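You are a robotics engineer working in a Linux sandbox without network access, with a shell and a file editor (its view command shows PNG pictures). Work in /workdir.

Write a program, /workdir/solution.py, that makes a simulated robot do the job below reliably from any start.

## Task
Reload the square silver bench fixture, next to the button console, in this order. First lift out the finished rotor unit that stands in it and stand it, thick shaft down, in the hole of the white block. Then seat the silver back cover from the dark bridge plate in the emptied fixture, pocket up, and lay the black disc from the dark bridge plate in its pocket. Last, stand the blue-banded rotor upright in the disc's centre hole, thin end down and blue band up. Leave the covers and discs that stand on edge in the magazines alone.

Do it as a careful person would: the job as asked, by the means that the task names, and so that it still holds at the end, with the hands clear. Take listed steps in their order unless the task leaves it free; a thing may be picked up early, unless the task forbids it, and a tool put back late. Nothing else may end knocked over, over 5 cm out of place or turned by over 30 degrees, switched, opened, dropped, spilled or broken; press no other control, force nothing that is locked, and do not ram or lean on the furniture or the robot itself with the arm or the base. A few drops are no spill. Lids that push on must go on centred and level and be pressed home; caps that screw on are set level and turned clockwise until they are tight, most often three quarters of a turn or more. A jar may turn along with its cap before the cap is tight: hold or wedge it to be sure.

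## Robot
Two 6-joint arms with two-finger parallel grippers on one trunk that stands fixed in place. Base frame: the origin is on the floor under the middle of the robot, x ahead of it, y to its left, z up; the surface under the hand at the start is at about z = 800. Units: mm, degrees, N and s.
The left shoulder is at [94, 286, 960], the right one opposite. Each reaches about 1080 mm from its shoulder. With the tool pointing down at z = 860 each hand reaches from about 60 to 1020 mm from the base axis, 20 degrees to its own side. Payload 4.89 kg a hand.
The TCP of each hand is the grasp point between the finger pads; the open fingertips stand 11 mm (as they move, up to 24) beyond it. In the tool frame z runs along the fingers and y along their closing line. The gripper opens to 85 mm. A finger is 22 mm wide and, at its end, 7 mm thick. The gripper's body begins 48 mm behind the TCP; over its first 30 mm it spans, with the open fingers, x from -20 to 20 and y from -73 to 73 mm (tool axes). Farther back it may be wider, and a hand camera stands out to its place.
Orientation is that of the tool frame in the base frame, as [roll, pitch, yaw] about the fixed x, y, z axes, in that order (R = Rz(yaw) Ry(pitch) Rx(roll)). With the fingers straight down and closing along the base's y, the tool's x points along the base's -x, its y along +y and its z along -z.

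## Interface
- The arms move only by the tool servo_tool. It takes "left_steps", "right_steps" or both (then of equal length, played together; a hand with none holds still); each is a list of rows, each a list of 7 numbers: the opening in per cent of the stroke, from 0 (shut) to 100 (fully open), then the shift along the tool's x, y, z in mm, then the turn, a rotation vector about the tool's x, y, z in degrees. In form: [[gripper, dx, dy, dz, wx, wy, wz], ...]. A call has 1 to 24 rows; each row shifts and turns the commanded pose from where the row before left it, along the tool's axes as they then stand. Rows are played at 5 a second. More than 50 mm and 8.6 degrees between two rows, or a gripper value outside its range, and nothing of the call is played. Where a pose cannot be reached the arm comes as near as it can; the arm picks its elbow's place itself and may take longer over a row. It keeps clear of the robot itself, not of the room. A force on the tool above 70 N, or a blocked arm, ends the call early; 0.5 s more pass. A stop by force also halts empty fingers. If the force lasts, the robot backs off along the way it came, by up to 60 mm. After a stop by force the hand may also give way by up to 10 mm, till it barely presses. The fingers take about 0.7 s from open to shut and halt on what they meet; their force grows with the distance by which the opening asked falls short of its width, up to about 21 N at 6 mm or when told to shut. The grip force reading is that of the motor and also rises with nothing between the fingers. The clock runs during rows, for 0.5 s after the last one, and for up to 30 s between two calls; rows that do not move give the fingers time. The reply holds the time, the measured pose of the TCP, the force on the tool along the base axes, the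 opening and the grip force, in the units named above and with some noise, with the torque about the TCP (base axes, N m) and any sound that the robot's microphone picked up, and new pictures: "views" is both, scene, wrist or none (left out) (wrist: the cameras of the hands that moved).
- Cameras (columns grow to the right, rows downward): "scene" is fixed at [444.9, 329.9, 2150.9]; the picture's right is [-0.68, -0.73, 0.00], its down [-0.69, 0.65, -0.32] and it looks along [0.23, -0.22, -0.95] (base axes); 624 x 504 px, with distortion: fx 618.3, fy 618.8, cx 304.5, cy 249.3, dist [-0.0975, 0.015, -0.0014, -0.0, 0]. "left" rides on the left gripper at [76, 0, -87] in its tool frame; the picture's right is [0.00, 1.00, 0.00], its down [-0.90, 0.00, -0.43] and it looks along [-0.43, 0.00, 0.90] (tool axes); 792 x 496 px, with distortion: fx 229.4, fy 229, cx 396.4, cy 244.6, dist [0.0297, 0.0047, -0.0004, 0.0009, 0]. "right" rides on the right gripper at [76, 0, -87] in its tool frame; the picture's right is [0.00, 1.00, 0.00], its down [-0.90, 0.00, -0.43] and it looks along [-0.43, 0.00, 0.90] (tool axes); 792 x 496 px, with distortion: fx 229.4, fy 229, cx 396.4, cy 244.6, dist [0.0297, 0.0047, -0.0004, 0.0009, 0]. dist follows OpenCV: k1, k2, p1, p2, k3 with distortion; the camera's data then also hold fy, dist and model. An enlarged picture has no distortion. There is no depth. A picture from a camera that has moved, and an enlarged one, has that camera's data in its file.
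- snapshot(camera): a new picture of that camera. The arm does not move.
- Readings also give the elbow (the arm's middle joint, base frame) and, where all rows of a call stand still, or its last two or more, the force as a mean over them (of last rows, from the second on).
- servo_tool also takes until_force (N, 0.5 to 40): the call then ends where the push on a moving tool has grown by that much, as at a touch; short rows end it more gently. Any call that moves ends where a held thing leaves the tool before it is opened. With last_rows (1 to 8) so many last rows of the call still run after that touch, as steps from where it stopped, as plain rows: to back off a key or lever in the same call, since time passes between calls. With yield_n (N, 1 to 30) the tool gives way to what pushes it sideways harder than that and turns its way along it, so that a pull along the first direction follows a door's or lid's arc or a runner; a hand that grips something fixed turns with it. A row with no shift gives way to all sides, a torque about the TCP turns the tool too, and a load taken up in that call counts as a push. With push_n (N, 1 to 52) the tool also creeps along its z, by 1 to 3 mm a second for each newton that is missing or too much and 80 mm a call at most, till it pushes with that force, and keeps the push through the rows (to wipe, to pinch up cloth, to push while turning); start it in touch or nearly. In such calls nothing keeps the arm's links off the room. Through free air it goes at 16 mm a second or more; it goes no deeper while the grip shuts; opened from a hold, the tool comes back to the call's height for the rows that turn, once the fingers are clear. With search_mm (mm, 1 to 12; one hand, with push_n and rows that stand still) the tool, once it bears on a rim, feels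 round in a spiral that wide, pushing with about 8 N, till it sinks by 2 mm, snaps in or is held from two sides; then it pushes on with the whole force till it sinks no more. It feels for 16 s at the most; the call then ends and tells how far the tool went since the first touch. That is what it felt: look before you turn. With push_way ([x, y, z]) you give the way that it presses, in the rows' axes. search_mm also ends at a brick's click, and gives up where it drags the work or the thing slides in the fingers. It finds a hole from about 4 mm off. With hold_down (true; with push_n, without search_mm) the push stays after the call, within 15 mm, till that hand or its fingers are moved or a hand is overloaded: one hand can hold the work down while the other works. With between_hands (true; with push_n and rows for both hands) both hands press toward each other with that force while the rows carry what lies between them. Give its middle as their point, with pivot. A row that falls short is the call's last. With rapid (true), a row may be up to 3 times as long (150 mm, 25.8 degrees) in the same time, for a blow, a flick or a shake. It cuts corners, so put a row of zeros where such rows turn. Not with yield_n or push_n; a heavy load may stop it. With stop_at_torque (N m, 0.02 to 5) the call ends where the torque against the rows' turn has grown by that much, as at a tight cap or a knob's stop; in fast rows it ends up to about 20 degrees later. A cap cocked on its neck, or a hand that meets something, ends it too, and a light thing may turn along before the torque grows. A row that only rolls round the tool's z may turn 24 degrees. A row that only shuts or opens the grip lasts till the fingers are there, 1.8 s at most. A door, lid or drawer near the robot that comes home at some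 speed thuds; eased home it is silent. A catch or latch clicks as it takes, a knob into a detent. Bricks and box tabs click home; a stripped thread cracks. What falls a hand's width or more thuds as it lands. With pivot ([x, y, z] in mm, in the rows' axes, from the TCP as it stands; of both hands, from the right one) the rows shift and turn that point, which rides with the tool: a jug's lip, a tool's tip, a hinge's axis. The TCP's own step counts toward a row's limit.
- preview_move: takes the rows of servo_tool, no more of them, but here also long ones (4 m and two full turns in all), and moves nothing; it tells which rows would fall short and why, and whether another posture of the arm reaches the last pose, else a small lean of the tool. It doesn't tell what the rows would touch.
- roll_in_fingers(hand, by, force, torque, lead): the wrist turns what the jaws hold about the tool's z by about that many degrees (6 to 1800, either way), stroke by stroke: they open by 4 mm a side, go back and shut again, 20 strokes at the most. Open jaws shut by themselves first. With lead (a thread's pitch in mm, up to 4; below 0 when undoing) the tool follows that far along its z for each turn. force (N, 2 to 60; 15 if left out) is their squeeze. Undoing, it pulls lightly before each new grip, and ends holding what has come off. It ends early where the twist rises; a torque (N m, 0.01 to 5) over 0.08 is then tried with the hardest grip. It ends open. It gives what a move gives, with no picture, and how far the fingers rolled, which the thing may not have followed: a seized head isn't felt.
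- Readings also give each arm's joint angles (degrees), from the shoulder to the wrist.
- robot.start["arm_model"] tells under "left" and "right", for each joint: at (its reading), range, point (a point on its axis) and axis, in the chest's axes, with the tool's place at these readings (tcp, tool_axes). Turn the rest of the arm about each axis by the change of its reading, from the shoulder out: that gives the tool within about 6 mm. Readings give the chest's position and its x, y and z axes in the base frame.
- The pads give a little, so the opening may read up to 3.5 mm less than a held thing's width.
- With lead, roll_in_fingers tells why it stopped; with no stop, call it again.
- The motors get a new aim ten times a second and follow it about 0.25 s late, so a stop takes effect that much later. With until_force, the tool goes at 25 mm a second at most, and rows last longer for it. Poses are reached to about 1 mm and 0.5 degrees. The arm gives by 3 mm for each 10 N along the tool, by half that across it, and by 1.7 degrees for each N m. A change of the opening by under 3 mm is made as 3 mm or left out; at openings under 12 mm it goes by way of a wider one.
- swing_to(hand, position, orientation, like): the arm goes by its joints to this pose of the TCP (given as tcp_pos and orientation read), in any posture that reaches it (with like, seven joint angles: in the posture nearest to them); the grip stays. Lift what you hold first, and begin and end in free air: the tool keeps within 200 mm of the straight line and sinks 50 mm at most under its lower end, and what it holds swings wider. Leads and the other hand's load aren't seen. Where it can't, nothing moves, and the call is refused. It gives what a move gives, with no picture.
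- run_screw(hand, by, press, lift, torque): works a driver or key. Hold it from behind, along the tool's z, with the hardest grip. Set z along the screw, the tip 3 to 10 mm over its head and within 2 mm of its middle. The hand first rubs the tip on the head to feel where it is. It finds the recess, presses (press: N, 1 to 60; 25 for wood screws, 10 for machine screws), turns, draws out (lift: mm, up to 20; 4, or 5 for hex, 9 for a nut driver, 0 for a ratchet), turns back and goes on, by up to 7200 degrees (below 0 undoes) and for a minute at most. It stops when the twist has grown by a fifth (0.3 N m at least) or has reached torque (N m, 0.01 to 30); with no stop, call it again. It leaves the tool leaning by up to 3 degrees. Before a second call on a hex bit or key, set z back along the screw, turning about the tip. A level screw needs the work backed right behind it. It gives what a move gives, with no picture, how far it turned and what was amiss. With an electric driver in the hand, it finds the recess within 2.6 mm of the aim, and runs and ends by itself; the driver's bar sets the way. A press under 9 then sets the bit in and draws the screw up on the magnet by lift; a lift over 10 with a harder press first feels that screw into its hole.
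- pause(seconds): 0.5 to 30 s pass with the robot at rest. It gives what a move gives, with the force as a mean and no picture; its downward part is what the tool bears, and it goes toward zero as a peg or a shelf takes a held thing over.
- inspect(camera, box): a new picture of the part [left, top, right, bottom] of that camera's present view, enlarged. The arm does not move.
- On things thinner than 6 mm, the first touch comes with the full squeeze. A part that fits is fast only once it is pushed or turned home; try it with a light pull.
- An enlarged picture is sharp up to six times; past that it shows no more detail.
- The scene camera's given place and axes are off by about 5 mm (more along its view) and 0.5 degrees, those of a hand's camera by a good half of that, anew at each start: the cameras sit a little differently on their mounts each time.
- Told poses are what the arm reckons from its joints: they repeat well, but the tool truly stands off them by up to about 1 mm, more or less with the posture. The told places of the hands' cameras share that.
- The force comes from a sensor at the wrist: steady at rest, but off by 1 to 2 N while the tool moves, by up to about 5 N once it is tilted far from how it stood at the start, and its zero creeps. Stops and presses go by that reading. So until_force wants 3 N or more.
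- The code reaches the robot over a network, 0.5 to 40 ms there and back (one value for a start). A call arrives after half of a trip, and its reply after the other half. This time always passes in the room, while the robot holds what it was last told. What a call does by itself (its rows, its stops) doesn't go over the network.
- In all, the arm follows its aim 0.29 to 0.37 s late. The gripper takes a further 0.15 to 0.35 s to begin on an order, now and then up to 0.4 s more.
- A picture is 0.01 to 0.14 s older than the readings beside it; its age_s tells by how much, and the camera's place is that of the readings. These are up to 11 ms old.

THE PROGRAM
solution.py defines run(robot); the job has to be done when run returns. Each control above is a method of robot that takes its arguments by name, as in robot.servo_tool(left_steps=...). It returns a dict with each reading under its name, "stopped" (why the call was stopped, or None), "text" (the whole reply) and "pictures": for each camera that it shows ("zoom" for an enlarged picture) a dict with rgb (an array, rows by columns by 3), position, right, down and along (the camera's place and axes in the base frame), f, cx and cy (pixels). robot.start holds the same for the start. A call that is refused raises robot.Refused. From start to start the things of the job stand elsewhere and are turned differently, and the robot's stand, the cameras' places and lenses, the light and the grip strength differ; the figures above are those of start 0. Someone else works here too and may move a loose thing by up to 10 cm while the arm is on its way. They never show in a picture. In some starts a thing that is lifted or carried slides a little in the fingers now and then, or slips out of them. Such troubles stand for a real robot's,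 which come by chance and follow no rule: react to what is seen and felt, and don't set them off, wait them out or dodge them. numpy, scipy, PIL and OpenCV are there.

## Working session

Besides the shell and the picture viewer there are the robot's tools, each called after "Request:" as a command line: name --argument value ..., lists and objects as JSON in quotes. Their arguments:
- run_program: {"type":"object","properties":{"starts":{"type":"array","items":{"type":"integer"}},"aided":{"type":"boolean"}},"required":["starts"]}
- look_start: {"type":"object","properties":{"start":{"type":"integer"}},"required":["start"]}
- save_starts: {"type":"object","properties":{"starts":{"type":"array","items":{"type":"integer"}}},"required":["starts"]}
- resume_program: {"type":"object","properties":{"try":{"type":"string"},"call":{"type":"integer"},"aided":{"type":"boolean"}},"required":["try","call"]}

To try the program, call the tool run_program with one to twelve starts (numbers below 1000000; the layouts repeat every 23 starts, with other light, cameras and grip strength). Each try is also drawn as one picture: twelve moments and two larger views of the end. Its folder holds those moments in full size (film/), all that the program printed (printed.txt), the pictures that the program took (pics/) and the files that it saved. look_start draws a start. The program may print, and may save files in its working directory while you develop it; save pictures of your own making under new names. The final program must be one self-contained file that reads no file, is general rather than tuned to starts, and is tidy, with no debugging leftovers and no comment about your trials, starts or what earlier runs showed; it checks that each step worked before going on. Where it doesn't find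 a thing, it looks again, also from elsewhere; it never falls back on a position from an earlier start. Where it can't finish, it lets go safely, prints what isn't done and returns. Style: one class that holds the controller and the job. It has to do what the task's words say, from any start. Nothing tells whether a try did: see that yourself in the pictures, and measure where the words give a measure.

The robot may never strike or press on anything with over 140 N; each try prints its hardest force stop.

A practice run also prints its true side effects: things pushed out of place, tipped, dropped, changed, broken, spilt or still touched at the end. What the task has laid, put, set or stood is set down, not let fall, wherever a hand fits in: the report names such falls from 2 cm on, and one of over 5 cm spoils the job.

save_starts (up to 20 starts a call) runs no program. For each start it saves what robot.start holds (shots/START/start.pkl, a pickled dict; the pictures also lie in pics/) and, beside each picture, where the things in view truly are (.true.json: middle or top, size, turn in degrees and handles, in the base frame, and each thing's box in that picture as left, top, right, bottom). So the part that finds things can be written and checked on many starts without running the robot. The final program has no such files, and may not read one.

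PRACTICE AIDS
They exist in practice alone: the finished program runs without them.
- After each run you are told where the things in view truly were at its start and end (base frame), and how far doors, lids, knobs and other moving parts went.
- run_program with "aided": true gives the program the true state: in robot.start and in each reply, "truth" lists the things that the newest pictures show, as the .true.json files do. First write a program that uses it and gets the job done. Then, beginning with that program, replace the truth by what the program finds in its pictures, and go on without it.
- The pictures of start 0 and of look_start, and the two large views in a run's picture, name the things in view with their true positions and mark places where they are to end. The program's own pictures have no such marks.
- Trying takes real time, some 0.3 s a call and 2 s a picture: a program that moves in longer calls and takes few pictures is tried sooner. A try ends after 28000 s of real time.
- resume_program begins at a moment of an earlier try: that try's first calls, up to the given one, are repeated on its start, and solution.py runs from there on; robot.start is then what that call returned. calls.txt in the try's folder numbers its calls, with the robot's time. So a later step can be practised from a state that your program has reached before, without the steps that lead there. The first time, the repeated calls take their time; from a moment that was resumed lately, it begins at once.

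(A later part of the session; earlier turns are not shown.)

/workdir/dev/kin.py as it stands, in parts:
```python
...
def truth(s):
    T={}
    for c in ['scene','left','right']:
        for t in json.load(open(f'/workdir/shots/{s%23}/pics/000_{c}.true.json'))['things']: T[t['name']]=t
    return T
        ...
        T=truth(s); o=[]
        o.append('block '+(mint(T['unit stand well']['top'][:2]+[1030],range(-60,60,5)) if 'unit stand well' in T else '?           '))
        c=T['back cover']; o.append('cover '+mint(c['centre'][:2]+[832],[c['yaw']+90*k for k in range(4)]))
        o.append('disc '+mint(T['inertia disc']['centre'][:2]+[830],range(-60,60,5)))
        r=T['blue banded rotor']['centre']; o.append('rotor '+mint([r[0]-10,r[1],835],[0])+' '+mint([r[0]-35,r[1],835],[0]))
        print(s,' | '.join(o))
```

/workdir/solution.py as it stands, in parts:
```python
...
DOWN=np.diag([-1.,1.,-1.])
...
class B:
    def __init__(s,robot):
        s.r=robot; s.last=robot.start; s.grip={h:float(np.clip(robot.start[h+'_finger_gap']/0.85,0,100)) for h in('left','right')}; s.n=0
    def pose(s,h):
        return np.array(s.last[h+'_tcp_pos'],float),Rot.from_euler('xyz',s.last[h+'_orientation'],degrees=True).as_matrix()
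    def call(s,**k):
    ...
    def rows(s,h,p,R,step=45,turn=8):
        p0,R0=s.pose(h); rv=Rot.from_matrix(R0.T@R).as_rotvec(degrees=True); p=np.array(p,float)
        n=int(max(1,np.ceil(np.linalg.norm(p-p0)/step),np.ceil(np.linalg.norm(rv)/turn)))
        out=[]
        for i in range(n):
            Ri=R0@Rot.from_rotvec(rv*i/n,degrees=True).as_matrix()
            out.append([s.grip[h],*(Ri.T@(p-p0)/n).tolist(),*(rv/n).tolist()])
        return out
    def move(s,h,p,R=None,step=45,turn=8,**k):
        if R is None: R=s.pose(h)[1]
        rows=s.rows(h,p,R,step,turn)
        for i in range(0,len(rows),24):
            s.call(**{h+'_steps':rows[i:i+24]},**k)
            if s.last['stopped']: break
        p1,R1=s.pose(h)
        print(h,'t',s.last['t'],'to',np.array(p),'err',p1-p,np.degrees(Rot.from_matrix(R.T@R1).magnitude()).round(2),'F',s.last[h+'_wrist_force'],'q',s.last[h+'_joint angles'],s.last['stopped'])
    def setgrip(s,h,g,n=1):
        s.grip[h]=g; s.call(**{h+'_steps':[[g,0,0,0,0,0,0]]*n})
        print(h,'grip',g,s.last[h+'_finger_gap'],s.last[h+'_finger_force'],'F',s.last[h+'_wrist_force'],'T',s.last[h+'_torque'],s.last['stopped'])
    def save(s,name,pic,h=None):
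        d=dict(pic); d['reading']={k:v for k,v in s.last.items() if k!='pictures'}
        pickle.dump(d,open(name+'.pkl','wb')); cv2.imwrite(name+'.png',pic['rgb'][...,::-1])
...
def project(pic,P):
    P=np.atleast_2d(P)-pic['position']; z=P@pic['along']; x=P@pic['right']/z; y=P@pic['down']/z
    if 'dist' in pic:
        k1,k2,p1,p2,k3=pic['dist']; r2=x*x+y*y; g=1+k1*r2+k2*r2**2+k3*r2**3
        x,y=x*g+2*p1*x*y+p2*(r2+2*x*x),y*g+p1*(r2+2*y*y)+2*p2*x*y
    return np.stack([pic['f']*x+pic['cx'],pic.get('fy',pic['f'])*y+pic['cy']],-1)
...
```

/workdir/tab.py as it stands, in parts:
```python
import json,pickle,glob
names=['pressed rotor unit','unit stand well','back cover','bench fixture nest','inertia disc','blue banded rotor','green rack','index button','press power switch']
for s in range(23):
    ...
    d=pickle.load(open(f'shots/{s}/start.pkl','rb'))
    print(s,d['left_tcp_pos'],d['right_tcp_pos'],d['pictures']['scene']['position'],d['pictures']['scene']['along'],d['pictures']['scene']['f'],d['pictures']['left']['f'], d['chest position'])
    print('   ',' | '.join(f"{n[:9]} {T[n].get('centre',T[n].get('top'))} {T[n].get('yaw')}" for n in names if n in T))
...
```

View /workdir/pics/m.png

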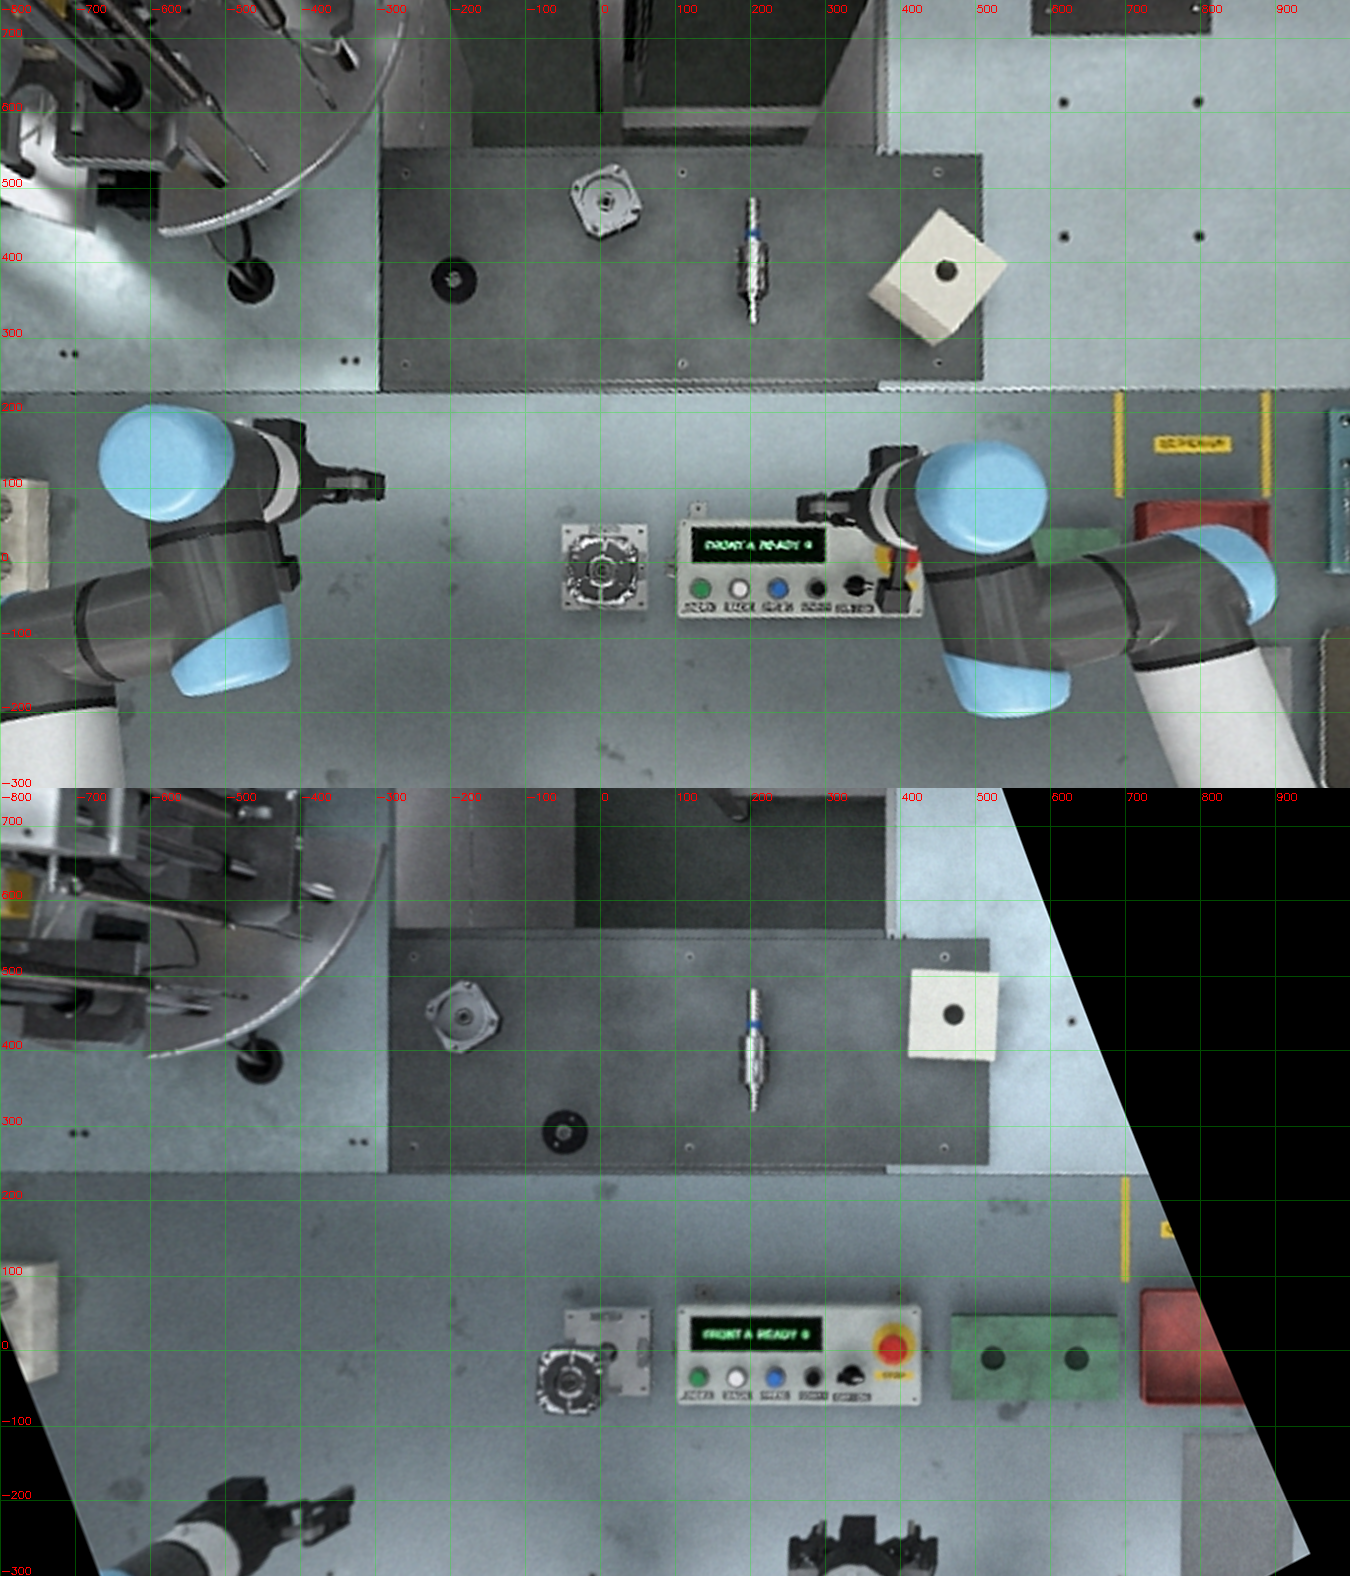

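```bash
cd /workdir; cat > dev/aided.py <<'E'
import numpy as np, cv2, pickle
from scipy.spatial.transform import Rotation
np.set_printoptions(precision=1,suppress=True,linewidth=170)
UP=np.array([0.,0.,1.]); DOWN=np.diag([-1.,1.,-1.]); SIDE={'left':1,'right':-1}
BENCH,PLATE=800.,806.
def unit(v): return np.asarray(v,float)/np.linalg.norm(v)
def frame(p=(0,0,0),yaw=0.,pitch=0.,roll=0.):
    T=np.eye(4); T[:3,:3]=Rotation.from_euler('ZYX',[yaw,pitch,roll],degrees=True).as_matrix(); T[:3,3]=p; return T
def tool(p,az=0.,tilt=0.,lean=0.):
    T=frame(p,az,-tilt,lean); T[:3,:3]=T[:3,:3]@DOWN; return T
def tool_angles(T):
    a=Rotation.from_matrix(T[:3,:3]@DOWN).as_euler('ZYX',degrees=True); return a*[1,-1,1]
def shifted(T,d):
    T=T.copy(); T[:3,3]+=d; return T
def apply(T,P): return np.asarray(P,float)@T[:3,:3].T+T[:3,3]
inv=np.linalg.inv
def yaw_of(T): return np.degrees(np.arctan2(T[1,0],T[0,0]))
def tip(gap): return min(24.,np.sqrt(57.1**2-(gap/2-4.9)**2)-32.)
def between(A,B,step,turn):
    a,b=tool_angles(A),tool_angles(B)
    n=int(max(1,np.ceil(np.linalg.norm(B[:3,3]-A[:3,3])/step),np.ceil(np.linalg.norm(b-a)/turn)))
    return [tool(A[:3,3]+(B[:3,3]-A[:3,3])*i/n,*(a+(b-a)*i/n)) for i in range(1,n+1)]
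def project(pic,P):
    P=np.atleast_2d(P)-pic['position']; z=P@pic['along']; x=P@pic['right']/z; y=P@pic['down']/z
    if 'dist' in pic:
        k1,k2,p1,p2,k3=pic['dist']; r2=x*x+y*y; g=1+k1*r2+k2*r2**2+k3*r2**3
        x,y=x*g+2*p1*x*y+p2*(r2+2*x*x),y*g+p1*(r2+2*y*y)+2*p2*x*y
    return np.stack([pic['f']*x+pic['cx'],pic.get('fy',pic['f'])*y+pic['cy']],-1)
# hull: spheres (x,y,z,r) in own frame
def ringof(r,z,n=12,s=0.): return [(r*np.cos(a),r*np.sin(a),z,s) for a in np.arange(n)*2*np.pi/n]
HULL={'unit':[(0,0,z,10) for z in (10,30,50)]+[(0,0,z,22) for z in (80,110)]+ringof(38,145,12,12),
      'cover':ringof(47,0)+ringof(47,24),'disc':ringof(30,0)+ringof(30,9),
      'rotor':[(0,0,z,r) for z,r in ((6,6),(22,9),(45,20),(65,20),(85,20),(115,11),(135,11),(151,10))]}
class Trouble(Exception): pass
class Job:
    def __init__(s,robot):
        s.robot=robot; s.last=robot.start; s.at={}; s.held={'left':None,'right':None}; s.opening={'left':85.,'right':85.}
        s.base={h:np.add(robot.start['chest position'],robot.start['arm_model'][h]['point'][0]) for h in SIDE}
        s.views=dict(robot.start['pictures']); s.n=0; s.truth={}; s.note(robot.start)
    def note(s,r):
        for t in r.get('truth',[]): s.truth[t['name']]=t
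    def tcp(s,h):
        r,p,y=s.last[h+'_orientation']; return frame(s.last[h+'_tcp_pos'],y,p,r)
    def arm(s,h,T,bend=12.):
        t=T[:3,2]; W=T[:3,3]-242*t; d=W-s.base[h]; rho=np.hypot(d[0],d[1])
        if rho<250: return None
        a=np.arctan2(d[1],d[0])+SIDE[h]*np.arcsin(134/rho); u=np.array([np.cos(a),np.sin(a),0]); v=np.cross(UP,u)
        if abs(t@v)>0.93: return None
        w=unit(np.cross(t,v)); A=d-100*w; r,z=A@u,A[2]; c=(r*r+z*z-425**2-392**2)/(2*425*392)
        if c>np.cos(np.radians(bend)) or c<np.cos(np.radians(150)): return None
        q4=np.arccos(c); q2=np.arctan2(r,z)-np.arctan2(392*np.sin(q4),425+392*np.cos(q4))
        if np.cross(w,t)@T[:3,1]<np.cos(np.radians(160)): return None
        elbow=s.base[h]+425*(np.sin(q2)*u+np.cos(q2)*UP)-7*SIDE[h]*v
        w2=W-100*w; w1=w2+127*SIDE[h]*v
        return np.array([[*P,58.] for P in (W,w2,(w1+w2)/2,w1,w1*.8+elbow*.2,w1*.6+elbow*.4)])
    def hand_hull(s,gap):
        e=tip(gap); y=gap/2; P=[]
        for sx in(-1,1):
            for sy in(-1,1):
                P+=[(11*sx,sy*y,e,0),(11*sx,sy*(y+7),e,0),(11*sx,sy*(y+13),e-5,0),(11*sx,sy*(y+13),e-25,0)]
        fingers=len(P)
        for sx in(-1,1):
            for sy in(-1,1):
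                P+=[(10*sx,sy*(y+26),e-46,8),(10*sx,sy*(y/2+43),-60,8),(10*sx,sy*62,-80,10)]
        P+=[(0,0,-68,20)]+[(0,0,z,40) for z in(-125,-160,-200)]
        P+=[(x,y,z,4) for x,z in((75,-117),(102,-105),(92,-84),(64,-95)) for y in(-14,14)]
        P+=[(-44,0,-95,18),(-44,0,-112,18)]
        return np.array(P,float),fingers
    def obstacles(s,skip=()):
        B=[]; F=s.at['fixture']
        def add(T,c,half,top): B.append((*apply(T,c)[:2],np.radians(yaw_of(T)),*half,top))
        add(F,(0,-258,0),(66,162),852); add(F,(10,-380,0),(24,24),870); add(F,(-5,-565,0),(58,112),824)
        add(F,(800,650,0),(320,330),1300); add(F,(640,720,0),(320,300),1300)
        for n,T in s.at.items():
            if n in skip or any(v and v[0]==n for v in s.held.values()): continue
            z=T[2,3]
            if n=='fixture': add(T,(0,0,0),(57,57),z+28)
            elif n=='block': add(T,(0,0,0),(55,55),z+68)
            elif n=='cover': add(T,(0,0,0),(40,40),z+24)
            elif n=='disc': add(T,(0,0,0),(28,28),z+9)
            elif T[2,2]>.9: add(T,(0,0,0),(45,45) if n=='unit' else (20,20),z+160)
            else: add(T@frame(pitch=-90),(80,0,0),(80,20),z+20)
        return np.array(B)
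    def room(s,h,T,gap,boxes,load=None,bend=12.):
        links=s.arm(h,T,bend)
        if links is None: return -1e3
        H,nf=s.hand_hull(gap)
        if load is not None:
            L=np.array(HULL[load[0]],float); L[:,:3]=apply(load[1],L[:,:3]); H=np.vstack([L,H]); nf+=len(L)
        H[:,:3]=apply(T,H[:,:3]); S=np.vstack([H,links])
        d=S[:,None,:2]-boxes[:,:2]; c,sn=np.cos(boxes[:,2]),np.sin(boxes[:,2])
        q=np.stack([abs(d[...,0]*c+d[...,1]*sn)-boxes[:,3],abs(d[...,1]*c-d[...,0]*sn)-boxes[:,4],S[:,None,2]-boxes[:,5]],-1)
        dist=np.linalg.norm(np.maximum(q,0),axis=-1)+np.minimum(q.max(-1),0)-S[:,None,3]
        return min(dist.min(),(S[nf:,2]-S[nf:,3]).min()-PLATE)
    def within_reach(s,h,T):
        for _ in range(30):
            if s.arm(h,T,14.) is not None: break
            T=shifted(T,10*unit((s.base[h]-T[:3,3])*[1,1,0]))
        return T
    def servo(s,h,rows,**k):
        for i in range(0,len(rows),24):
            s.last=s.robot.servo_tool(**{h+'_steps':rows[i:i+24]},**k); s.note(s.last)
            if s.last['stopped']:
                print('   stopped:',s.last['stopped'],s.last[h+'_tcp_pos'],s.last[h+'_wrist_force'],s.last[h+'_finger_gap']); break
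        return s.last['stopped']
    def follow(s,h,way,step=45.,turn=7.5,**k):
        A=s.tcp(h); rows=[]; g=s.opening[h]/.85
        for goal in way:
            for B in between(A,goal,step,turn):
                D=inv(A)@B; rows.append([g,*D[:3,3].tolist(),*Rotation.from_matrix(D[:3,:3]).as_rotvec(degrees=True).tolist()]); A=B
        return s.servo(h,rows,**k)
    def travel(s,h,goal):
        A=s.tcp(h); boxes=s.obstacles(); load=s.held[h]; gap=s.last[h+'_finger_gap']
        need=min(20.,s.room(h,A,gap,boxes,load,4.)-1,s.room(h,goal,gap,boxes,load,4.)-1)
        top=max(A[2,3],goal[2,3]); ways=[[goal]]
        for z in top+np.array([0,25,50,80,120,170,230]):
            ways.append([s.within_reach(h,shifted(T,(z-T[2,3])*UP)) for T in(A,goal)]+[goal])
        for way in ways:
            P=[T for a,b in zip([A]+way,way) for T in between(a,b,20,7)]
            if all(s.room(h,T,gap,boxes,load,4.)>=need for T in P): break
        else: raise Trouble('no way')
        if s.follow(h,way,30. if load else 45.,6. if load else 7.5): raise Trouble('stopped on the way')
        s.settle(h,goal)
    def settle(s,h,goal):
        for _ in range(2):
            D=inv(s.tcp(h))@goal
            if np.linalg.norm(D[:3,3])<.7 and Rotation.from_matrix(D[:3,:3]).magnitude()<.006: break
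            s.follow(h,[goal])
    def fingers(s,h,gap,n=1):
        s.opening[h]=gap; s.servo(h,[[gap/.85,0,0,0,0,0,0]]*n); return s.last[h+'_finger_gap']
    # ---- looking (aided)
    def shoot(s,cam,P,tag):
        v=s.robot.snapshot(camera=cam); s.note(v); full=v['pictures'][cam]
        q=project(full,P); lo,hi=q.min(0),q.max(0); H,W=full['rgb'].shape[:2]
        box=[int(max(0,lo[0])),int(max(0,lo[1])),int(min(W,hi[0])),int(min(H,hi[1]))]
        r=s.robot.inspect(camera=cam,box=box); s.note(r); s.n+=1
        d=dict(zoom=r['pictures']['zoom'],full=full,truth=dict(s.truth),at=dict(s.at),held=dict(s.held),cam=cam,tag=tag,reading={k:v for k,v in s.last.items() if k!='pictures'})
        pickle.dump(d,open('%02d_%s.pkl'%(s.n,tag),'wb'))
    def true(s,n):
        t=s.truth.get({'unit':'pressed rotor unit','cover':'back cover','disc':'inertia disc','rotor':'blue banded rotor','fixture':'bench fixture nest','block':'unit stand well'}[n])
        if n=='block':
            w=s.truth.get('white unit stand'); t=t or w; return frame([*(t.get('top') or t['centre'])[:2],PLATE],t['yaw'])
        if n=='fixture': return frame([*t['top'][:2],BENCH],0)
        c=np.array(t['centre'],float)
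        if n=='rotor':
            if t['tilt']>45: return frame(c,t['yaw']+90,90)@frame((0,0,-80))
            return frame(c-80*UP,0)
        if n=='unit': return frame(c-80*UP,0)
        return frame(c-{'cover':12,'disc':4}[n]*UP,t['yaw'])
    def bounds(s,n,T=None):
        T=s.at[n] if T is None else T
        r,z0,z1={'unit':(55,-5,165),'cover':(58,-5,30),'disc':(42,-5,15),'rotor':(32,-10,170),'fixture':(70,10,30),'block':(80,60,75)}[n]
        return apply(T,[(r*np.cos(a),r*np.sin(a),z) for a in np.arange(8)*np.pi/4 for z in(z0,z1)])
    def see(s,h,n,tag=''):
        s.shoot(h,s.bounds(n),n+tag); old=s.at[n]; s.at[n]=s.true(n); d=np.linalg.norm(s.at[n][:3,3]-old[:3,3])
        if d>3: print('  ',n,'MOVED by',round(d,1),old[:3,3],s.at[n][:3,3],yaw_of(old),yaw_of(s.at[n]))
        return d
    def see_held(s,h,also):
        n,G=s.held[h]; T=s.tcp(h)@G
        s.shoot(h,np.vstack([s.bounds(n,T)]),n+'_held')
        if also: s.see(h,also,'_under')
        t=s.truth[{'unit':'pressed rotor unit','cover':'back cover','disc':'inertia disc','rotor':'blue banded rotor'}[n]]
        c=apply(T,(0,0,{'unit':80,'rotor':80,'cover':12,'disc':4.5}[n])); d=np.array(t['centre'])-c
        print('   held',n,'off by',d,'tilt',t['tilt'],'yaw',t['yaw'],'exp',round(yaw_of(T),1),'gap',s.last[h+'_finger_gap'],'F',s.last[h+'_wrist_force'],'T',s.last[h+'_torque'])
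        s.held[h]=(n,inv(s.tcp(h))@shifted(T,d))
    # ---- grips
    def grips(s,n,second=False):
        if n=='unit':
            for k in range(4): yield 0,frame(yaw=90*k)@tool((2,0,146),0,46),85.,80.
        if n=='cover':
            for t in range(0,56,4):
                for k in range(4):
                    c,sn=np.cos(np.radians(t)),np.sin(np.radians(t)); e=tip(79)
                    yield t,frame(yaw=90*k)@tool((-e*sn+11*c*min(1,t/45),0,10+e*c+11*sn),0,t),85.,80.
        if n=='disc':
            for t in range(0,44,4):
                for az in range(-90,91,15):
                    c,sn=np.cos(np.radians(t)),np.sin(np.radians(t)); e=tip(58)
                    yield t+abs(az)/30,frame(yaw=az-yaw_of(s.at[n]))@tool((-e*sn+8*c*min(1,t/35),0,2+e*c+11*sn),0,t),76.,59.
        if n=='rotor':
            T=s.at[n]; az=np.degrees(np.arctan2(T[1,2],T[0,2]))
            for t in ([-45] if second else range(0,52,4)):
                for hgt in (70,60,50,42):
                    yield abs(t)+(70-hgt),inv(T)@tool(apply(T,(0,0,hgt)),az,t)@frame((0,0,-10)),58.,40.
    def plan(s,n,hands,ends=None,second=False):
        boxes=s.obstacles([n]+(['fixture'] if n=='unit' else [])); best=None
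        for cost,G,opening,width in s.grips(n,second):
            T=s.at[n]@G
            if abs(tool_angles(T)[0])>140: continue
            for h in hands:
                r=min(s.room(h,X,opening,boxes) for X in(T,T@frame((0,0,-30)),T@frame((0,0,-60)),shifted(T,15*UP)))
                c=cost+2*max(0,20-r)+(8 if s.arm(h,T,25.) is None else 0)+abs(tool_angles(T)[0])/45
                if r>4 and(best is None or c<best[0]): best=(c,h,G,opening,width,r)
        if best is None: raise Trouble('no grip on '+n)
        print('plan',n,best[1],tool_angles(s.at[n]@best[2]),'room',round(best[5],1))
        return best[1:5]
    def park(s,h):
        goal=tool((430,470*SIDE[h],1090))
        if np.linalg.norm(s.tcp(h)[:3,3]-goal[:3,3])>20: s.travel(h,goal)
    def pick(s,n,hands,second=False):
        for _ in range(4):
            h,G,opening,width=s.plan(n,hands,second=second)
            s.park('left' if h=='right' else 'right')
            s.opening[h]=opening
            s.travel(h,s.within_reach(h,shifted(s.at[n]@G@frame((0,0,-60)),50*UP)))
            if s.see(h,n,'_far')>3: continue
            s.travel(h,s.at[n]@G@frame((0,0,-50)))
            if s.see(h,n,'_near')>3: continue
            T=s.at[n]@G; s.settle(h,T@frame((0,0,-50)))
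            if s.follow(h,[T],5,until_force=8):
                s.follow(h,[T@frame((0,0,-50))]); continue
            s.settle(h,T)
            if s.see(h,n,'_in')>3:
                s.follow(h,[T@frame((0,0,-50))]); continue
            gap=s.fingers(h,0); gap=s.fingers(h,0,2)
            print('   gap',gap,s.last[h+'_finger_force'],'F',s.last[h+'_wrist_force'],'T',s.last[h+'_torque'])
            if abs(gap-width)<5:
                s.held[h]=(n,inv(s.tcp(h))@s.at[n]); return h
            s.fingers(h,opening); s.follow(h,[T@frame((0,0,-50))])
        raise Trouble('pick '+n)
    def lift(s,h,d):
        s.follow(h,[s.within_reach(h,shifted(s.tcp(h),d*UP))],8); s.fingers(h,0,3)
        print('   lifted',s.last[h+'_finger_gap'],'F',s.last[h+'_wrist_force'],'T',s.last[h+'_torque'],s.last['stopped'])
    def pose_for(s,h,n,T,yaws,skip,hover):
        best=None; boxes=s.obstacles(skip)
        for y in yaws:
            X=T@frame(yaw=y); P=X@inv(s.held[h][1]); az=tool_angles(P)[0]
            if abs(az)>140: continue
            r=min(s.room(h,shifted(P,d*UP),s.last[h+'_finger_gap'],boxes,None,8.) for d in(0,hover))
            d=P[:3,3]-s.base[h]; c=2*max(0,30-r)+abs(az-np.degrees(np.arctan2(d[1],d[0])))/10
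            if r>3 and(best is None or c<best[0]): best=(c,y,r)
        if best is None: raise Trouble('no pose to put '+n)
        return best[1]
    def put(s,h,n,target,seat,yaws,hover,near,open_to):
        y=s.pose_for(h,n,seat(),yaws,[target,'fixture','cover'],hover)
        goal=lambda d: shifted(seat()@frame(yaw=y)@inv(s.held[h][1]),d*UP)
        s.travel(h,goal(hover)); s.see_held(h,target); s.settle(h,goal(hover))
        s.follow(h,[goal(near)],5,until_force=6); s.settle(h,goal(near)); s.see_held(h,None); s.settle(h,goal(near))
        st=s.follow(h,[goal(5)],3,until_force=5) or s.follow(h,[goal(-5)],1.2,until_force=4)
        print('   put',n,'height over seat',(s.tcp(h)@s.held[h][1])[:3,3]-seat()[:3,3],s.last[h+'_wrist_force'],st)
        s.at[n]=seat()@frame(yaw=y); s.held[h]=None; s.fingers(h,open_to); print('   opened',s.last[h+'_wrist_force'],s.last[h+'_tcp_pos'])
        s.follow(h,[s.tcp(h)@frame((0,0,-60))],10); s.see(h,n,'_put')
        print('   now',{k:v for k,v in s.truth[{'unit':'pressed rotor unit','cover':'back cover','disc':'inertia disc','rotor':'blue banded rotor'}[n]].items() if k in('centre','tilt','yaw')})
    def run(s):
        for n in('fixture','unit','cover','disc','rotor'): s.at[n]=s.true(n)
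        for h in SIDE: s.park(h)
        F=s.at['fixture']
        s.shoot('scene',apply(F,[(x,y,0) for x in(230,570) for y in(-540,320)]),'plate'); s.shoot('scene',s.bounds('unit'),'sunit')
        s.at['block']=s.true('block') if 'unit stand well' in s.truth or 'white unit stand' in s.truth else F@frame((400,-400,6))
        for h in SIDE:
            s.shoot(h,apply(s.tcp(h),[(x,y,z) for x in(-12,12) for y in(-62,62) for z in(-28,14)]),'fingers')
        b=s.at['block'][:3,3]; s.travel('right',s.within_reach('right',tool(b+[-40,0,170],0,20))); s.see('right','block')
        h=s.pick('unit',['right']); s.lift(h,36)
        s.put(h,'unit','block',lambda:frame(s.at['block'][:3,3]+6*UP),range(0,360,5),80,68,85)
        s.park('right')
        s.travel('left',tool(F[:3,3]+[20,0,110],-20,0)); s.see('left','fixture')
        h=s.pick('cover',SIDE); s.lift(h,20)
        s.put(h,'cover','fixture',lambda:s.at['fixture']@frame((0,0,20)),range(0,360,90),35,12,85)
        h=s.pick('disc',SIDE); s.lift(h,20)
        s.put(h,'disc','cover',lambda:s.at['cover']@frame((0,0,22)),range(0,360,15),30,8,68)
        h=s.pick('rotor',SIDE); s.lift(h,15)
        yaw=-90 if h=='left' else 90
        spot=frame(apply(F,(160,-60*-SIDE[h],20)),yaw,90)@frame((0,0,-70))
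        s.put(h,'rotor',None,lambda:spot,[0] ,25,10,58) if False else None
        T=s.tcp(h)@s.held[h][1]; roll=frame(yaw=yaw-np.degrees(np.arctan2(T[1,2],T[0,2])))@T
        roll[:3,3]=spot[:3,3]
        s.put(h,'rotor',None,lambda:roll,[0],25,10,58)
        s.robot.pause(seconds=3); s.see(h,'rotor','_rest')
        h=s.pick('rotor',[h],True); s.lift(h,15)
        s.travel(h,shifted(s.tcp(h),70*UP))
        s.put(h,'rotor','disc',lambda:frame(s.at['disc'][:3,3]-15*UP),range(0,360,10),45,29,58)
        s.park(h); s.shoot('scene',s.bounds('rotor'),'end')
def run(robot):
    j=Job(robot)
    try: j.run()
    except Trouble as e: print('TROUBLE',e)
E
cp dev/aided.py solution.py
```

```text
(no output)
```

Request:
run_program --starts '[0]' --aided true

```text
start 0: the program ran to its end; ended at 136 s after 151 calls; force stops 0; side effects: none; picture: runs/005_start0/film.png
truly, at the start (base frame, mm): pressed rotor unit middle [550.0, 125.0, 884.0], turned -90.0 degrees; unit stand well top [889.0, -185.0, 812.0], turned -36.0 degrees; back cover middle [1004.0, 216.0, 818.0], turned -179.0 degrees; bench fixture nest top [550.0, 125.0, 820.0], turned -90.0 degrees; inertia disc middle [850.0, 306.0, 810.0], turned -64.0 degrees; back cover pocket top [1004.0, 216.0, 819.0], turned 169.0 degrees; blue banded rotor middle [950.0, -70.0, 826.0], turned -90.0 degrees; inertia disc bore top [850.0, 306.0, 791.0], turned -76.0 degrees; press power switch middle [526.0, -200.0, 844.0], turned to 90.0 degrees (shut 0.0, open 90.0); counter reset button middle [522.0, -150.0, 839.0], slid to -0.0 (shut 0.0, open 4.0); red emergency stop middle [565.0, -255.0, 858.0], slid to 0.0 (shut 0.0, open 8.0); press button middle [522.0, -100.0, 839.0], slid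 to -0.0 (shut 0.0, open 4.0); back button middle [522.0, -50.0, 839.0], slid to -0.0 (shut 0.0, open 4.0); index button middle [522.0, 0.0, 839.0], slid to -0.0 (shut 0.0, open 4.0); back cover of the pressed unit middle [550.0, 125.0, 947.0], turned to 0.0 degrees (shut 0.0, open 360.0); green rack middle [545.0, -440.0, 811.0], turned -90.0 degrees
truly, at the end (base frame, mm): pressed rotor unit middle [888.0, -184.0, 892.0], turned -77.0 degrees; back cover middle [551.0, 125.0, 832.0], turned 90.0 degrees; bench fixture nest top [550.0, 125.0, 820.0], turned -90.0 degrees; inertia disc middle [550.0, 125.0, 837.0], turned -89.0 degrees; back cover pocket top [551.0, 125.0, 833.0], turned 78.0 degrees; blue banded rotor middle [950.0, -70.0, 826.0], turned -90.0 degrees; inertia disc bore top [550.0, 125.0, 818.0], turned -101.0 degrees; index button middle [522.0, 0.0, 839.0], slid to -0.0 (shut 0.0, open 4.0); back button middle [522.0, -50.0, 839.0], slid to -0.0 (shut 0.0, open 4.0); press button middle [522.0, -100.0, 839.0], slid to -0.0 (shut 0.0, open 4.0); counter reset button middle [522.0, -150.0, 839.0], slid to -0.0 (shut 0.0, open 4.0); green rack middle [545.0, -440.0, 811.0], turned -90.0 degrees; press power switch middle [526.0, -200.0, 844.0], turned to 90.0 degrees (shut 0.0, open 90.0); red emergency stop middle [565.0, -255.0, 858.0], slid to 0.0 (shut 0.0, open 8.0); red reject tray middle [560.0, -660.0, 815.0], turned -90.0 degrees; grey rag middle [340.0, -711.0, 801.0], its own corners [[238.0, -636.0, 801.0], [239.0, -640.0, 803.0], [440.0, -640.0, 802.0], [439.0, -639.0, 801.0]], 52% lying open
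truly, parts that move: press power switch turns from 0 (shut) to 90 (open) degrees: 90 at the start, 90 to 90 on the way, 90 at the end; counter reset button slides from 0 (shut) to 4 (open) mm: -0 at the start, -0 to -0 on the way, -0 at the end; red emergency stop slides from 0 (shut) to 8 (open) mm: 0 at the start, 0 to 0 on the way, 0 at the end; press button slides from 0 (shut) to 4 (open) mm: -0 at the start, -0 to -0 on the way, -0 at the end; back button slides from 0 (shut) to 4 (open) mm: -0 at the start, -0 to -0 on the way, -0 at the end; index button slides from 0 (shut) to 4 (open) mm: -0 at the start, -0 to -0 on the way, -0 at the end; back cover of the pressed unit turns from 0 (shut) to 360 (open) degrees: 0 at the start, 0 to 6 on the way, 5.1 at the end
959.3] [0.0, -2.2, -11.8] 79.9
   put unit height over seat [-2.3  0.3  0.2] [0.0, -2.2, -11.8] stopped in row 7 (right hand): the force on the tool changed by as much as was asked; the commanded pose now lies on the row's line, as far along as the tool got
   opened [-0.5, -2.2, -1.7] [888.7, -185.0, 959.0]
   now {'centre': [888.0, -184.0, 892.0], 'yaw': -77.0, 'tilt': 0}
plan cover left [ 1. 20.  0.] room 47.9
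   cover MOVED by 54.8 [1004.  216.  806.] [1055.  236.  806.] -179.0 179.0
plan cover left [-1. 32.  0.] room 43.6
   gap 79.9 21.2 F [0.3, -0.6, -0.1] T [0.03, -0.11, 0.13]
   lifted 79.9 F [0.3, -0.4, -2.3] T [0.0, 0.03, 0.05] None
   held cover off by [ 1.  -0.8  0. ] tilt 0 yaw 91.0 exp 90.2 gap 79.9 F [0.9, -0.2, -2.3] T [0.01, 0.08, -0.04]
   held cover off by [-0.6 -0.3 -0.4] tilt 0 yaw 91.0 exp 90.1 gap 79.9 F [0.4, 0.1, -2.0] T [-0.01, 0.01, 0.0]
   stopped: stopped in row 8 (left hand): the force on the tool changed by as much as was asked; the commanded pose now lies on the row's line, as far along as the tool got [550.5, 126.2, 847.4] [0.7, -0.6, -2.7] 79.9
   put cover height over seat [ 0.2 -0.2 -0.4] [0.7, -0.6, -2.7] stopped in row 8 (left hand): the force on the tool changed by as much as was asked; the commanded pose now lies on the row's line, as far along as the tool got
   opened [0.8, -0.3, -0.1] [550.5, 126.2, 847.5]
   now {'centre': [550.0, 125.0, 832.0], 'yaw': 90.0, 'tilt': 0}
plan disc left [ 0. -0.  0.] room 45.2
   gap 60.0 21.4 F [0.2, -0.6, 0.6] T [0.1, -0.03, -0.02]
   lifted 60.0 F [1.3, -0.7, -2.8] T [0.06, 0.18, 0.01] None
   held disc off by [-0.1  0.3  0.1] tilt 0 yaw -89.0 exp -89.7 gap 60.0 F [1.0, -1.4, -1.9] T [0.17, 0.13, 0.01]
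   held disc off by [ 0.3  0.1 -0.8] tilt 0 yaw -90.0 exp -90.3 gap 60.0 F [0.2, -0.8, -2.5] T [0.09, 0.03, -0.01]
   stopped: stopped in row 9 (left hand): the force on the tool changed by as much as was asked; the commanded pose now lies on the row's line, as far along as the tool got [549.9, 124.9, 863.1] [0.1, -0.7, -2.2] 60.0
   put disc height over seat [-0.   0.  -1.4] [0.1, -0.7, -2.2] stopped in row 9 (left hand): the force on the tool changed by as much as was asked; the commanded pose now lies on the row's line, as far along as the tool got
   opened [0.7, -0.9, 0.0] [550.0, 124.8, 863.2]
   disc MOVED by 9.0 [550. 125. 842.] [550. 125. 833.] -90.00000000000003 -89.00000000000001
   now {'centre': [550.0, 125.0, 837.0], 'yaw': -89.0, 'tilt': 0}
TROUBLE no grip on rotor
```

```bash
cd /workdir; head -8 runs/005_start0/printed.txt | cut -c1-220; python3 - <<'E'
import sys; sys.path.insert(0,'/workdir/dev')
from aided import *
class R: start=pickle.load(open('/workdir/shots/0/start.pkl','rb'))
j=Job(R)
j.at=pickle.load(open(sorted(__import__('glob').glob('/workdir/runs/005_start0/*disc_put.pkl'))[0],'rb'))['at']
print(j.at['rotor'])
for skip in (['rotor'],['rotor','unit'],['rotor','block'],['rotor','unit','block']):
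  boxes=j.obstacles(skip)
  print(skip,[(c,round(j.room('right',j.at['rotor']@G,o,boxes),0).__float__()) for c,G,o,w in list(j.grips('rotor'))[8::4]])
print(tool_angles(j.at['rotor']@next(j.grips('rotor'))[1]),j.at['rotor']@next(j.grips('rotor'))[1])
E
```

```text
plan unit right [ 0. 46.  0.] room 94.7
   gap 79.9 20.6 F [-0.7, -2.7, -1.7] T [0.22, -0.23, 0.31]
   lifted 79.9 F [-0.8, -2.5, -14.0] T [0.22, -0.29, 0.28] None
   held unit off by [ 2.5  0.7 -1.1] tilt 2 yaw -78.0 exp 15.0 gap 79.9 F [-0.3, -1.9, -13.7] T [0.2, -0.2, 0.21]
   held unit off by [-0.2 -0.8  0. ] tilt 2 yaw -78.0 exp 15.0 gap 79.9 F [-1.2, -2.3, -13.1] T [0.24, -0.24, 0.24]
   stopped: stopped in row 7 (right hand): the force on the tool changed by as much as was asked; the commanded pose now lies on the row's line, as far along as the tool got [887.5, -184.5, 959.3] [0.0, -2.2, -11.8] 79.9
   put unit height over seat [-2.3  0.3  0.2] [0.0, -2.2, -11.8] stopped in row 7 (right hand): the force on the tool changed by as much as was asked; the commanded pose now lies on the row's line, as far along as the to
   opened [-0.5, -2.2, -1.7] [888.7, -185.0, 959.0]
[[  0.   0.   1. 870.]
 [  0.   1.   0. -70.]
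 [ -1.   0.   0. 826.]
 [  0.   0.   0.   1.]]
['rotor'] [(8, -3.0), (12, -3.0), (16, -3.0), (20, -3.0), (24, -3.0), (28, -3.0), (32, -3.0), (36, -5.0), (40, -9.0), (44, -13.0), (48, -17.0)]
['rotor', 'unit'] [(8, 7.0), (12, 5.0), (16, 4.0), (20, 3.0), (24, 1.0), (28, 0.0), (32, -2.0), (36, -5.0), (40, -9.0), (44, -13.0), (48, -17.0)]
['rotor', 'block'] [(8, -3.0), (12, -3.0), (16, -3.0), (20, -3.0), (24, -3.0), (28, -3.0), (32, -3.0), (36, -3.0), (40, -3.0), (44, -3.0), (48, -3.0)]
['rotor', 'unit', 'block'] [(8, 46.0), (12, 45.0), (16, 44.0), (20, 43.0), (24, 41.0), (28, 39.0), (32, 37.0), (36, 35.0), (40, 29.0), (44, 20.0), (48, 11.0)]
[ 0. -0.  0.] [[ -1.   0.   0. 940.]
 [  0.   1.   0. -70.]
 [  0.   0.  -1. 836.]
 [  0.   0.   0.   1.]]
```

```bash
cd /workdir; python3 - <<'E'
s=open('dev/aided.py').read()
s=s.replace("def add(T,c,half,top): B.append((*apply(T,c)[:2],np.radians(yaw_of(T)),*half,top))",
"def add(T,c,half,top,foot=700,rnd=0): B.append((*apply(T,c)[:2],np.radians(yaw_of(T)),*half,(top-foot)/2,(top+foot)/2,rnd))")
s=s.replace("""            elif n=='cover': add(T,(0,0,0),(40,40),z+24)
            elif n=='disc': add(T,(0,0,0),(28,28),z+9)
            elif T[2,2]>.9: add(T,(0,0,0),(45,45) if n=='unit' else (20,20),z+160)
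""","""            elif n=='cover': add(T,(0,0,0),(20,20),z+24,rnd=20)
            elif n=='disc': add(T,(0,0,0),(0,0),z+9,rnd=30)
            elif T[2,2]>.9:
                add(T,(0,0,0),(0,0),z+160,rnd=20)
                if n=='unit': add(T,(0,0,0),(0,0),z+157,z+130,48)
""")
s=s.replace("""        q=np.stack([abs(d[...,0]*c+d[...,1]*sn)-boxes[:,3],abs(d[...,1]*c-d[...,0]*sn)-boxes[:,4],S[:,None,2]-boxes[:,5]],-1)
""","""        a,b=abs(d[...,0]*c+d[...,1]*sn)-boxes[:,3],abs(d[...,1]*c-d[...,0]*sn)-boxes[:,4]
        flat=np.hypot(np.maximum(a,0),np.maximum(b,0))+np.minimum(np.maximum(a,b),0)-boxes[:,7]
        q=np.stack([flat,abs(S[:,None,2]-boxes[:,6])-boxes[:,5]],-1)
""")
s=s.replace("(10*sx,sy*(y+26),e-46,8)","(10*sx,sy*(y+24),e-50,8)")
s=s.replace("""                for hgt in (70,60,50,42):
                    yield abs(t)+(70-hgt),inv(T)@tool(apply(T,(0,0,hgt)),az,t)@frame((0,0,-10)),58.,40.
""","""                for hgt in (72,60,50,42):
                  for lean in ([0] if second else (0,10,-10,20,-20)):
                    X=frame(apply(T,(0,0,hgt)),az,0,lean)@tool((0,0,0),0,t); H,nf=s.hand_hull(40)
                    low=min(apply(X,s.hand_hull(g)[0][:nf,:3])[:,2].min() for g in(40,56))
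                    back=max(8,(T[2,3]-20+2-low)/-X[2,2])
                    if back<17: yield abs(t)+(72-hgt)+abs(lean),inv(T)@X@frame((0,0,-back)),56.,40.
""")
s=s.replace("""        s.put(h,'rotor',None,lambda:spot,[0] ,25,10,58) if False else None
""","")
s=s.replace("print('   stopped:',s.last['stopped'],","print('   stopped:',s.last['stopped'][:100] if 'as was asked' not in s.last['stopped'] else 'touch',")
s=s.replace("s.last[h+'_wrist_force'],st)","s.last[h+'_wrist_force'],bool(st))")
open('dev/aided.py','w').write(s)
E
cp dev/aided.py solution.py; tail -n 12 runs/005_start0/calls.txt | cut -c1-200
```

```text
140 127.0 s servo_tool
141 127.9 s servo_tool
142 127.9 s snapshot
143 127.9 s inspect
144 128.8 s servo_tool
145 129.7 s servo_tool
146 130.7 s servo_tool
147 133.1 s servo_tool
148 134.3 s servo_tool
149 136.4 s servo_tool
150 136.4 s snapshot
151 136.4 s inspect
```

Request:
run_program --starts '[0]' --aided true

```text
start 0: the program ran to its end; ended at 225 s after 134 calls; force stops 0; side effects: held disc is still touched; picture: runs/006_start0/film.png
truly, at the start (base frame, mm): pressed rotor unit middle [550.0, 125.0, 884.0], turned -90.0 degrees; unit stand well top [889.0, -185.0, 812.0], turned -36.0 degrees; back cover middle [1004.0, 216.0, 818.0], turned -179.0 degrees; bench fixture nest top [550.0, 125.0, 820.0], turned -90.0 degrees; inertia disc middle [850.0, 306.0, 810.0], turned -64.0 degrees; back cover pocket top [1004.0, 216.0, 819.0], turned 169.0 degrees; blue banded rotor middle [950.0, -70.0, 826.0], turned -90.0 degrees; inertia disc bore top [850.0, 306.0, 791.0], turned -76.0 degrees; press power switch middle [526.0, -200.0, 844.0], turned to 90.0 degrees (shut 0.0, open 90.0); counter reset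 button middle [522.0, -150.0, 839.0], slid to -0.0 (shut 0.0, open 4.0); red emergency stop middle [565.0, -255.0, 858.0], slid to 0.0 (shut 0.0, open 8.0); press button middle [522.0, -100.0, 839.0], slid to -0.0 (shut 0.0, open 4.0); back button middle [522.0, -50.0, 839.0], slid to -0.0 (shut 0.0, open 4.0); index button middle [522.0, 0.0, 839.0], slid to -0.0 (shut 0.0, open 4.0); back cover of the pressed unit middle [550.0, 125.0, 947.0], turned to 0.0 degrees (shut 0.0, open 360.0); green rack middle [545.0, -440.0, 811.0], turned -90.0 degrees
truly, at the end (base frame, mm): pressed rotor unit middle [889.0, -185.0, 892.0], turned -78.0 degrees; back cover middle [1007.0, 243.0, 818.0], turned 180.0 degrees; bench fixture nest top [550.0, 125.0, 820.0], turned -90.0 degrees; inertia disc middle [850.0, 306.0, 830.0], turned -64.0 degrees; back cover pocket top [1007.0, 243.0, 819.0], turned 168.0 degrees; blue banded rotor middle [950.0, -70.0, 826.0], turned -90.0 degrees; inertia disc bore top [850.0, 306.0, 810.0], turned -76.0 degrees; green rack middle [545.0, -440.0, 811.0], turned -90.0 degrees; red emergency stop middle [565.0, -255.0, 858.0], slid to 0.0 (shut 0.0, open 8.0); red reject tray middle [560.0, -660.0, 815.0], turned -90.0 degrees; press power switch middle [526.0, -200.0, 844.0], turned to 90.0 degrees (shut 0.0, open 90.0); grey rag middle [340.0, -711.0, 801.0], its own corners [[238.0, -636.0, 801.0], [239.0, -640.0, 803.0], [440.0, -640.0, 802.0], [439.0, -639.0, 801.0]], 52% lying open; counter reset button middle [522.0, -150.0, 839.0], slid to -0.0 (shut 0.0, open 4.0); index button middle [522.0, 0.0, 839.0], slid to -0.0 (shut 0.0, open 4.0)
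truly, parts that move: press power switch turns from 0 (shut) to 90 (open) degrees: 90 at the start, 90 to 90 on the way, 90 at the end; counter reset button slides from 0 (shut) to 4 (open) mm: -0 at the start, -0 to -0 on the way, -0 at the end; red emergency stop slides from 0 (shut) to 8 (open) mm: 0 at the start, 0 to 0 on the way, 0 at the end; press button slides from 0 (shut) to 4 (open) mm: -0 at the start, -0 to -0 on the way, -0 at the end; back button slides from 0 (shut) to 4 (open) mm: -0 at the start, -0 to -0 on the way, -0 at the end; index button slides from 0 (shut) to 4 (open) mm: -0 at the start, -0 to -0 on the way, -0 at the end; back cover of the pressed unit turns from 0 (shut) to 360 (open) degrees: 0 at the start, 0 to 6 on the way, 5.4 at the end; top drawer slides from 0 (shut) to 340 (open) mm: 0 at the start, 0 to 0 on the way, 0 at the end
plan unit right [ 0. 46.  0.] room 94.7
   gap 79.9 21.0 F [-0.5, -2.7, -1.0] T [0.21, -0.19, 0.27]
   lifted 79.9 F [-0.6, -2.2, -14.0] T [0.19, -0.29, 0.23] None
   held unit off by [ 3.4  0.9 -0.9] tilt 3 yaw -78.0 exp 15.0 gap 79.9 F [-0.9, -2.0, -13.5] T [0.22, -0.27, 0.21]
   held unit off by [ 0.3 -0.1 -0.7] tilt 3 yaw -78.0 exp 15.0 gap 79.9 F [-0.7, -1.7, -13.3] T [0.18, -0.23, 0.18]
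   stopped: touch [887.3, -185.6, 960.2] [-0.3, -1.7, -11.1] 79.9
   put unit height over seat [-1.1 -0.1  0.6] [-0.3, -1.7, -11.1] True
   opened [-0.5, -2.3, -2.2] [887.7, -185.4, 961.3]
   now {'centre': [889.0, -185.0, 892.0], 'yaw': -78.0, 'tilt': 0}
plan cover left [ 1. 20.  0.] room 51.6
   gap 79.9 21.1 F [1.2, -0.3, 0.2] T [0.0, 0.06, 0.1]
   stopped: stopped in row 3 (left hand): the held thing left the tool; the commanded pose is now the measured o [1004.9, 215.9, 852.7] [0.6, -0.5, -0.9] 69.6
   stopped: stopped in row 1 (left hand): the held thing left the tool; the commanded pose is now the measured o [1005.0, 214.9, 856.1] [0.7, -1.4, 0.8] 0.0
   lifted 0.0 F [0.7, -1.4, 0.8] T [0.16, 0.14, 0.08] stopped in row 1 (left hand): the held thing left the tool; the commanded pose is now the measured one
   held cover off by [456.9 118.  -49.4] tilt 0 yaw 180.0 exp -179.9 gap 0.0 F [1.1, -0.9, 0.0] T [0.1, 0.14, 0.07]
   held cover off by [457.1 116.8 -25.1] tilt 0 yaw 180.0 exp -179.9 gap 0.0 F [0.5, -0.7, -0.1] T [0.08, 0.05, 0.06]
   put cover height over seat [438.5 113.1 -12.8] [0.4, -0.8, -0.6] False
   opened [0.6, -1.0, 0.0] [75.0, 3.5, 908.0]
   cover MOVED by 472.2 [550. 125. 820.] [1007.  243.  806.] 180.0 180.0
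   now {'centre': [1007.0, 243.0, 818.0], 'yaw': 180.0, 'tilt': 0}
plan disc left [ 0. -0.  0.] room 49.2
   gap 60.0 21.1 F [0.4, -1.3, 5.0] T [-0.03, 0.12, 0.01]
   lifted 60.0 F [0.7, -0.5, -2.8] T [0.04, 0.09, 0.01] None
TROUBLE no pose to put disc
```

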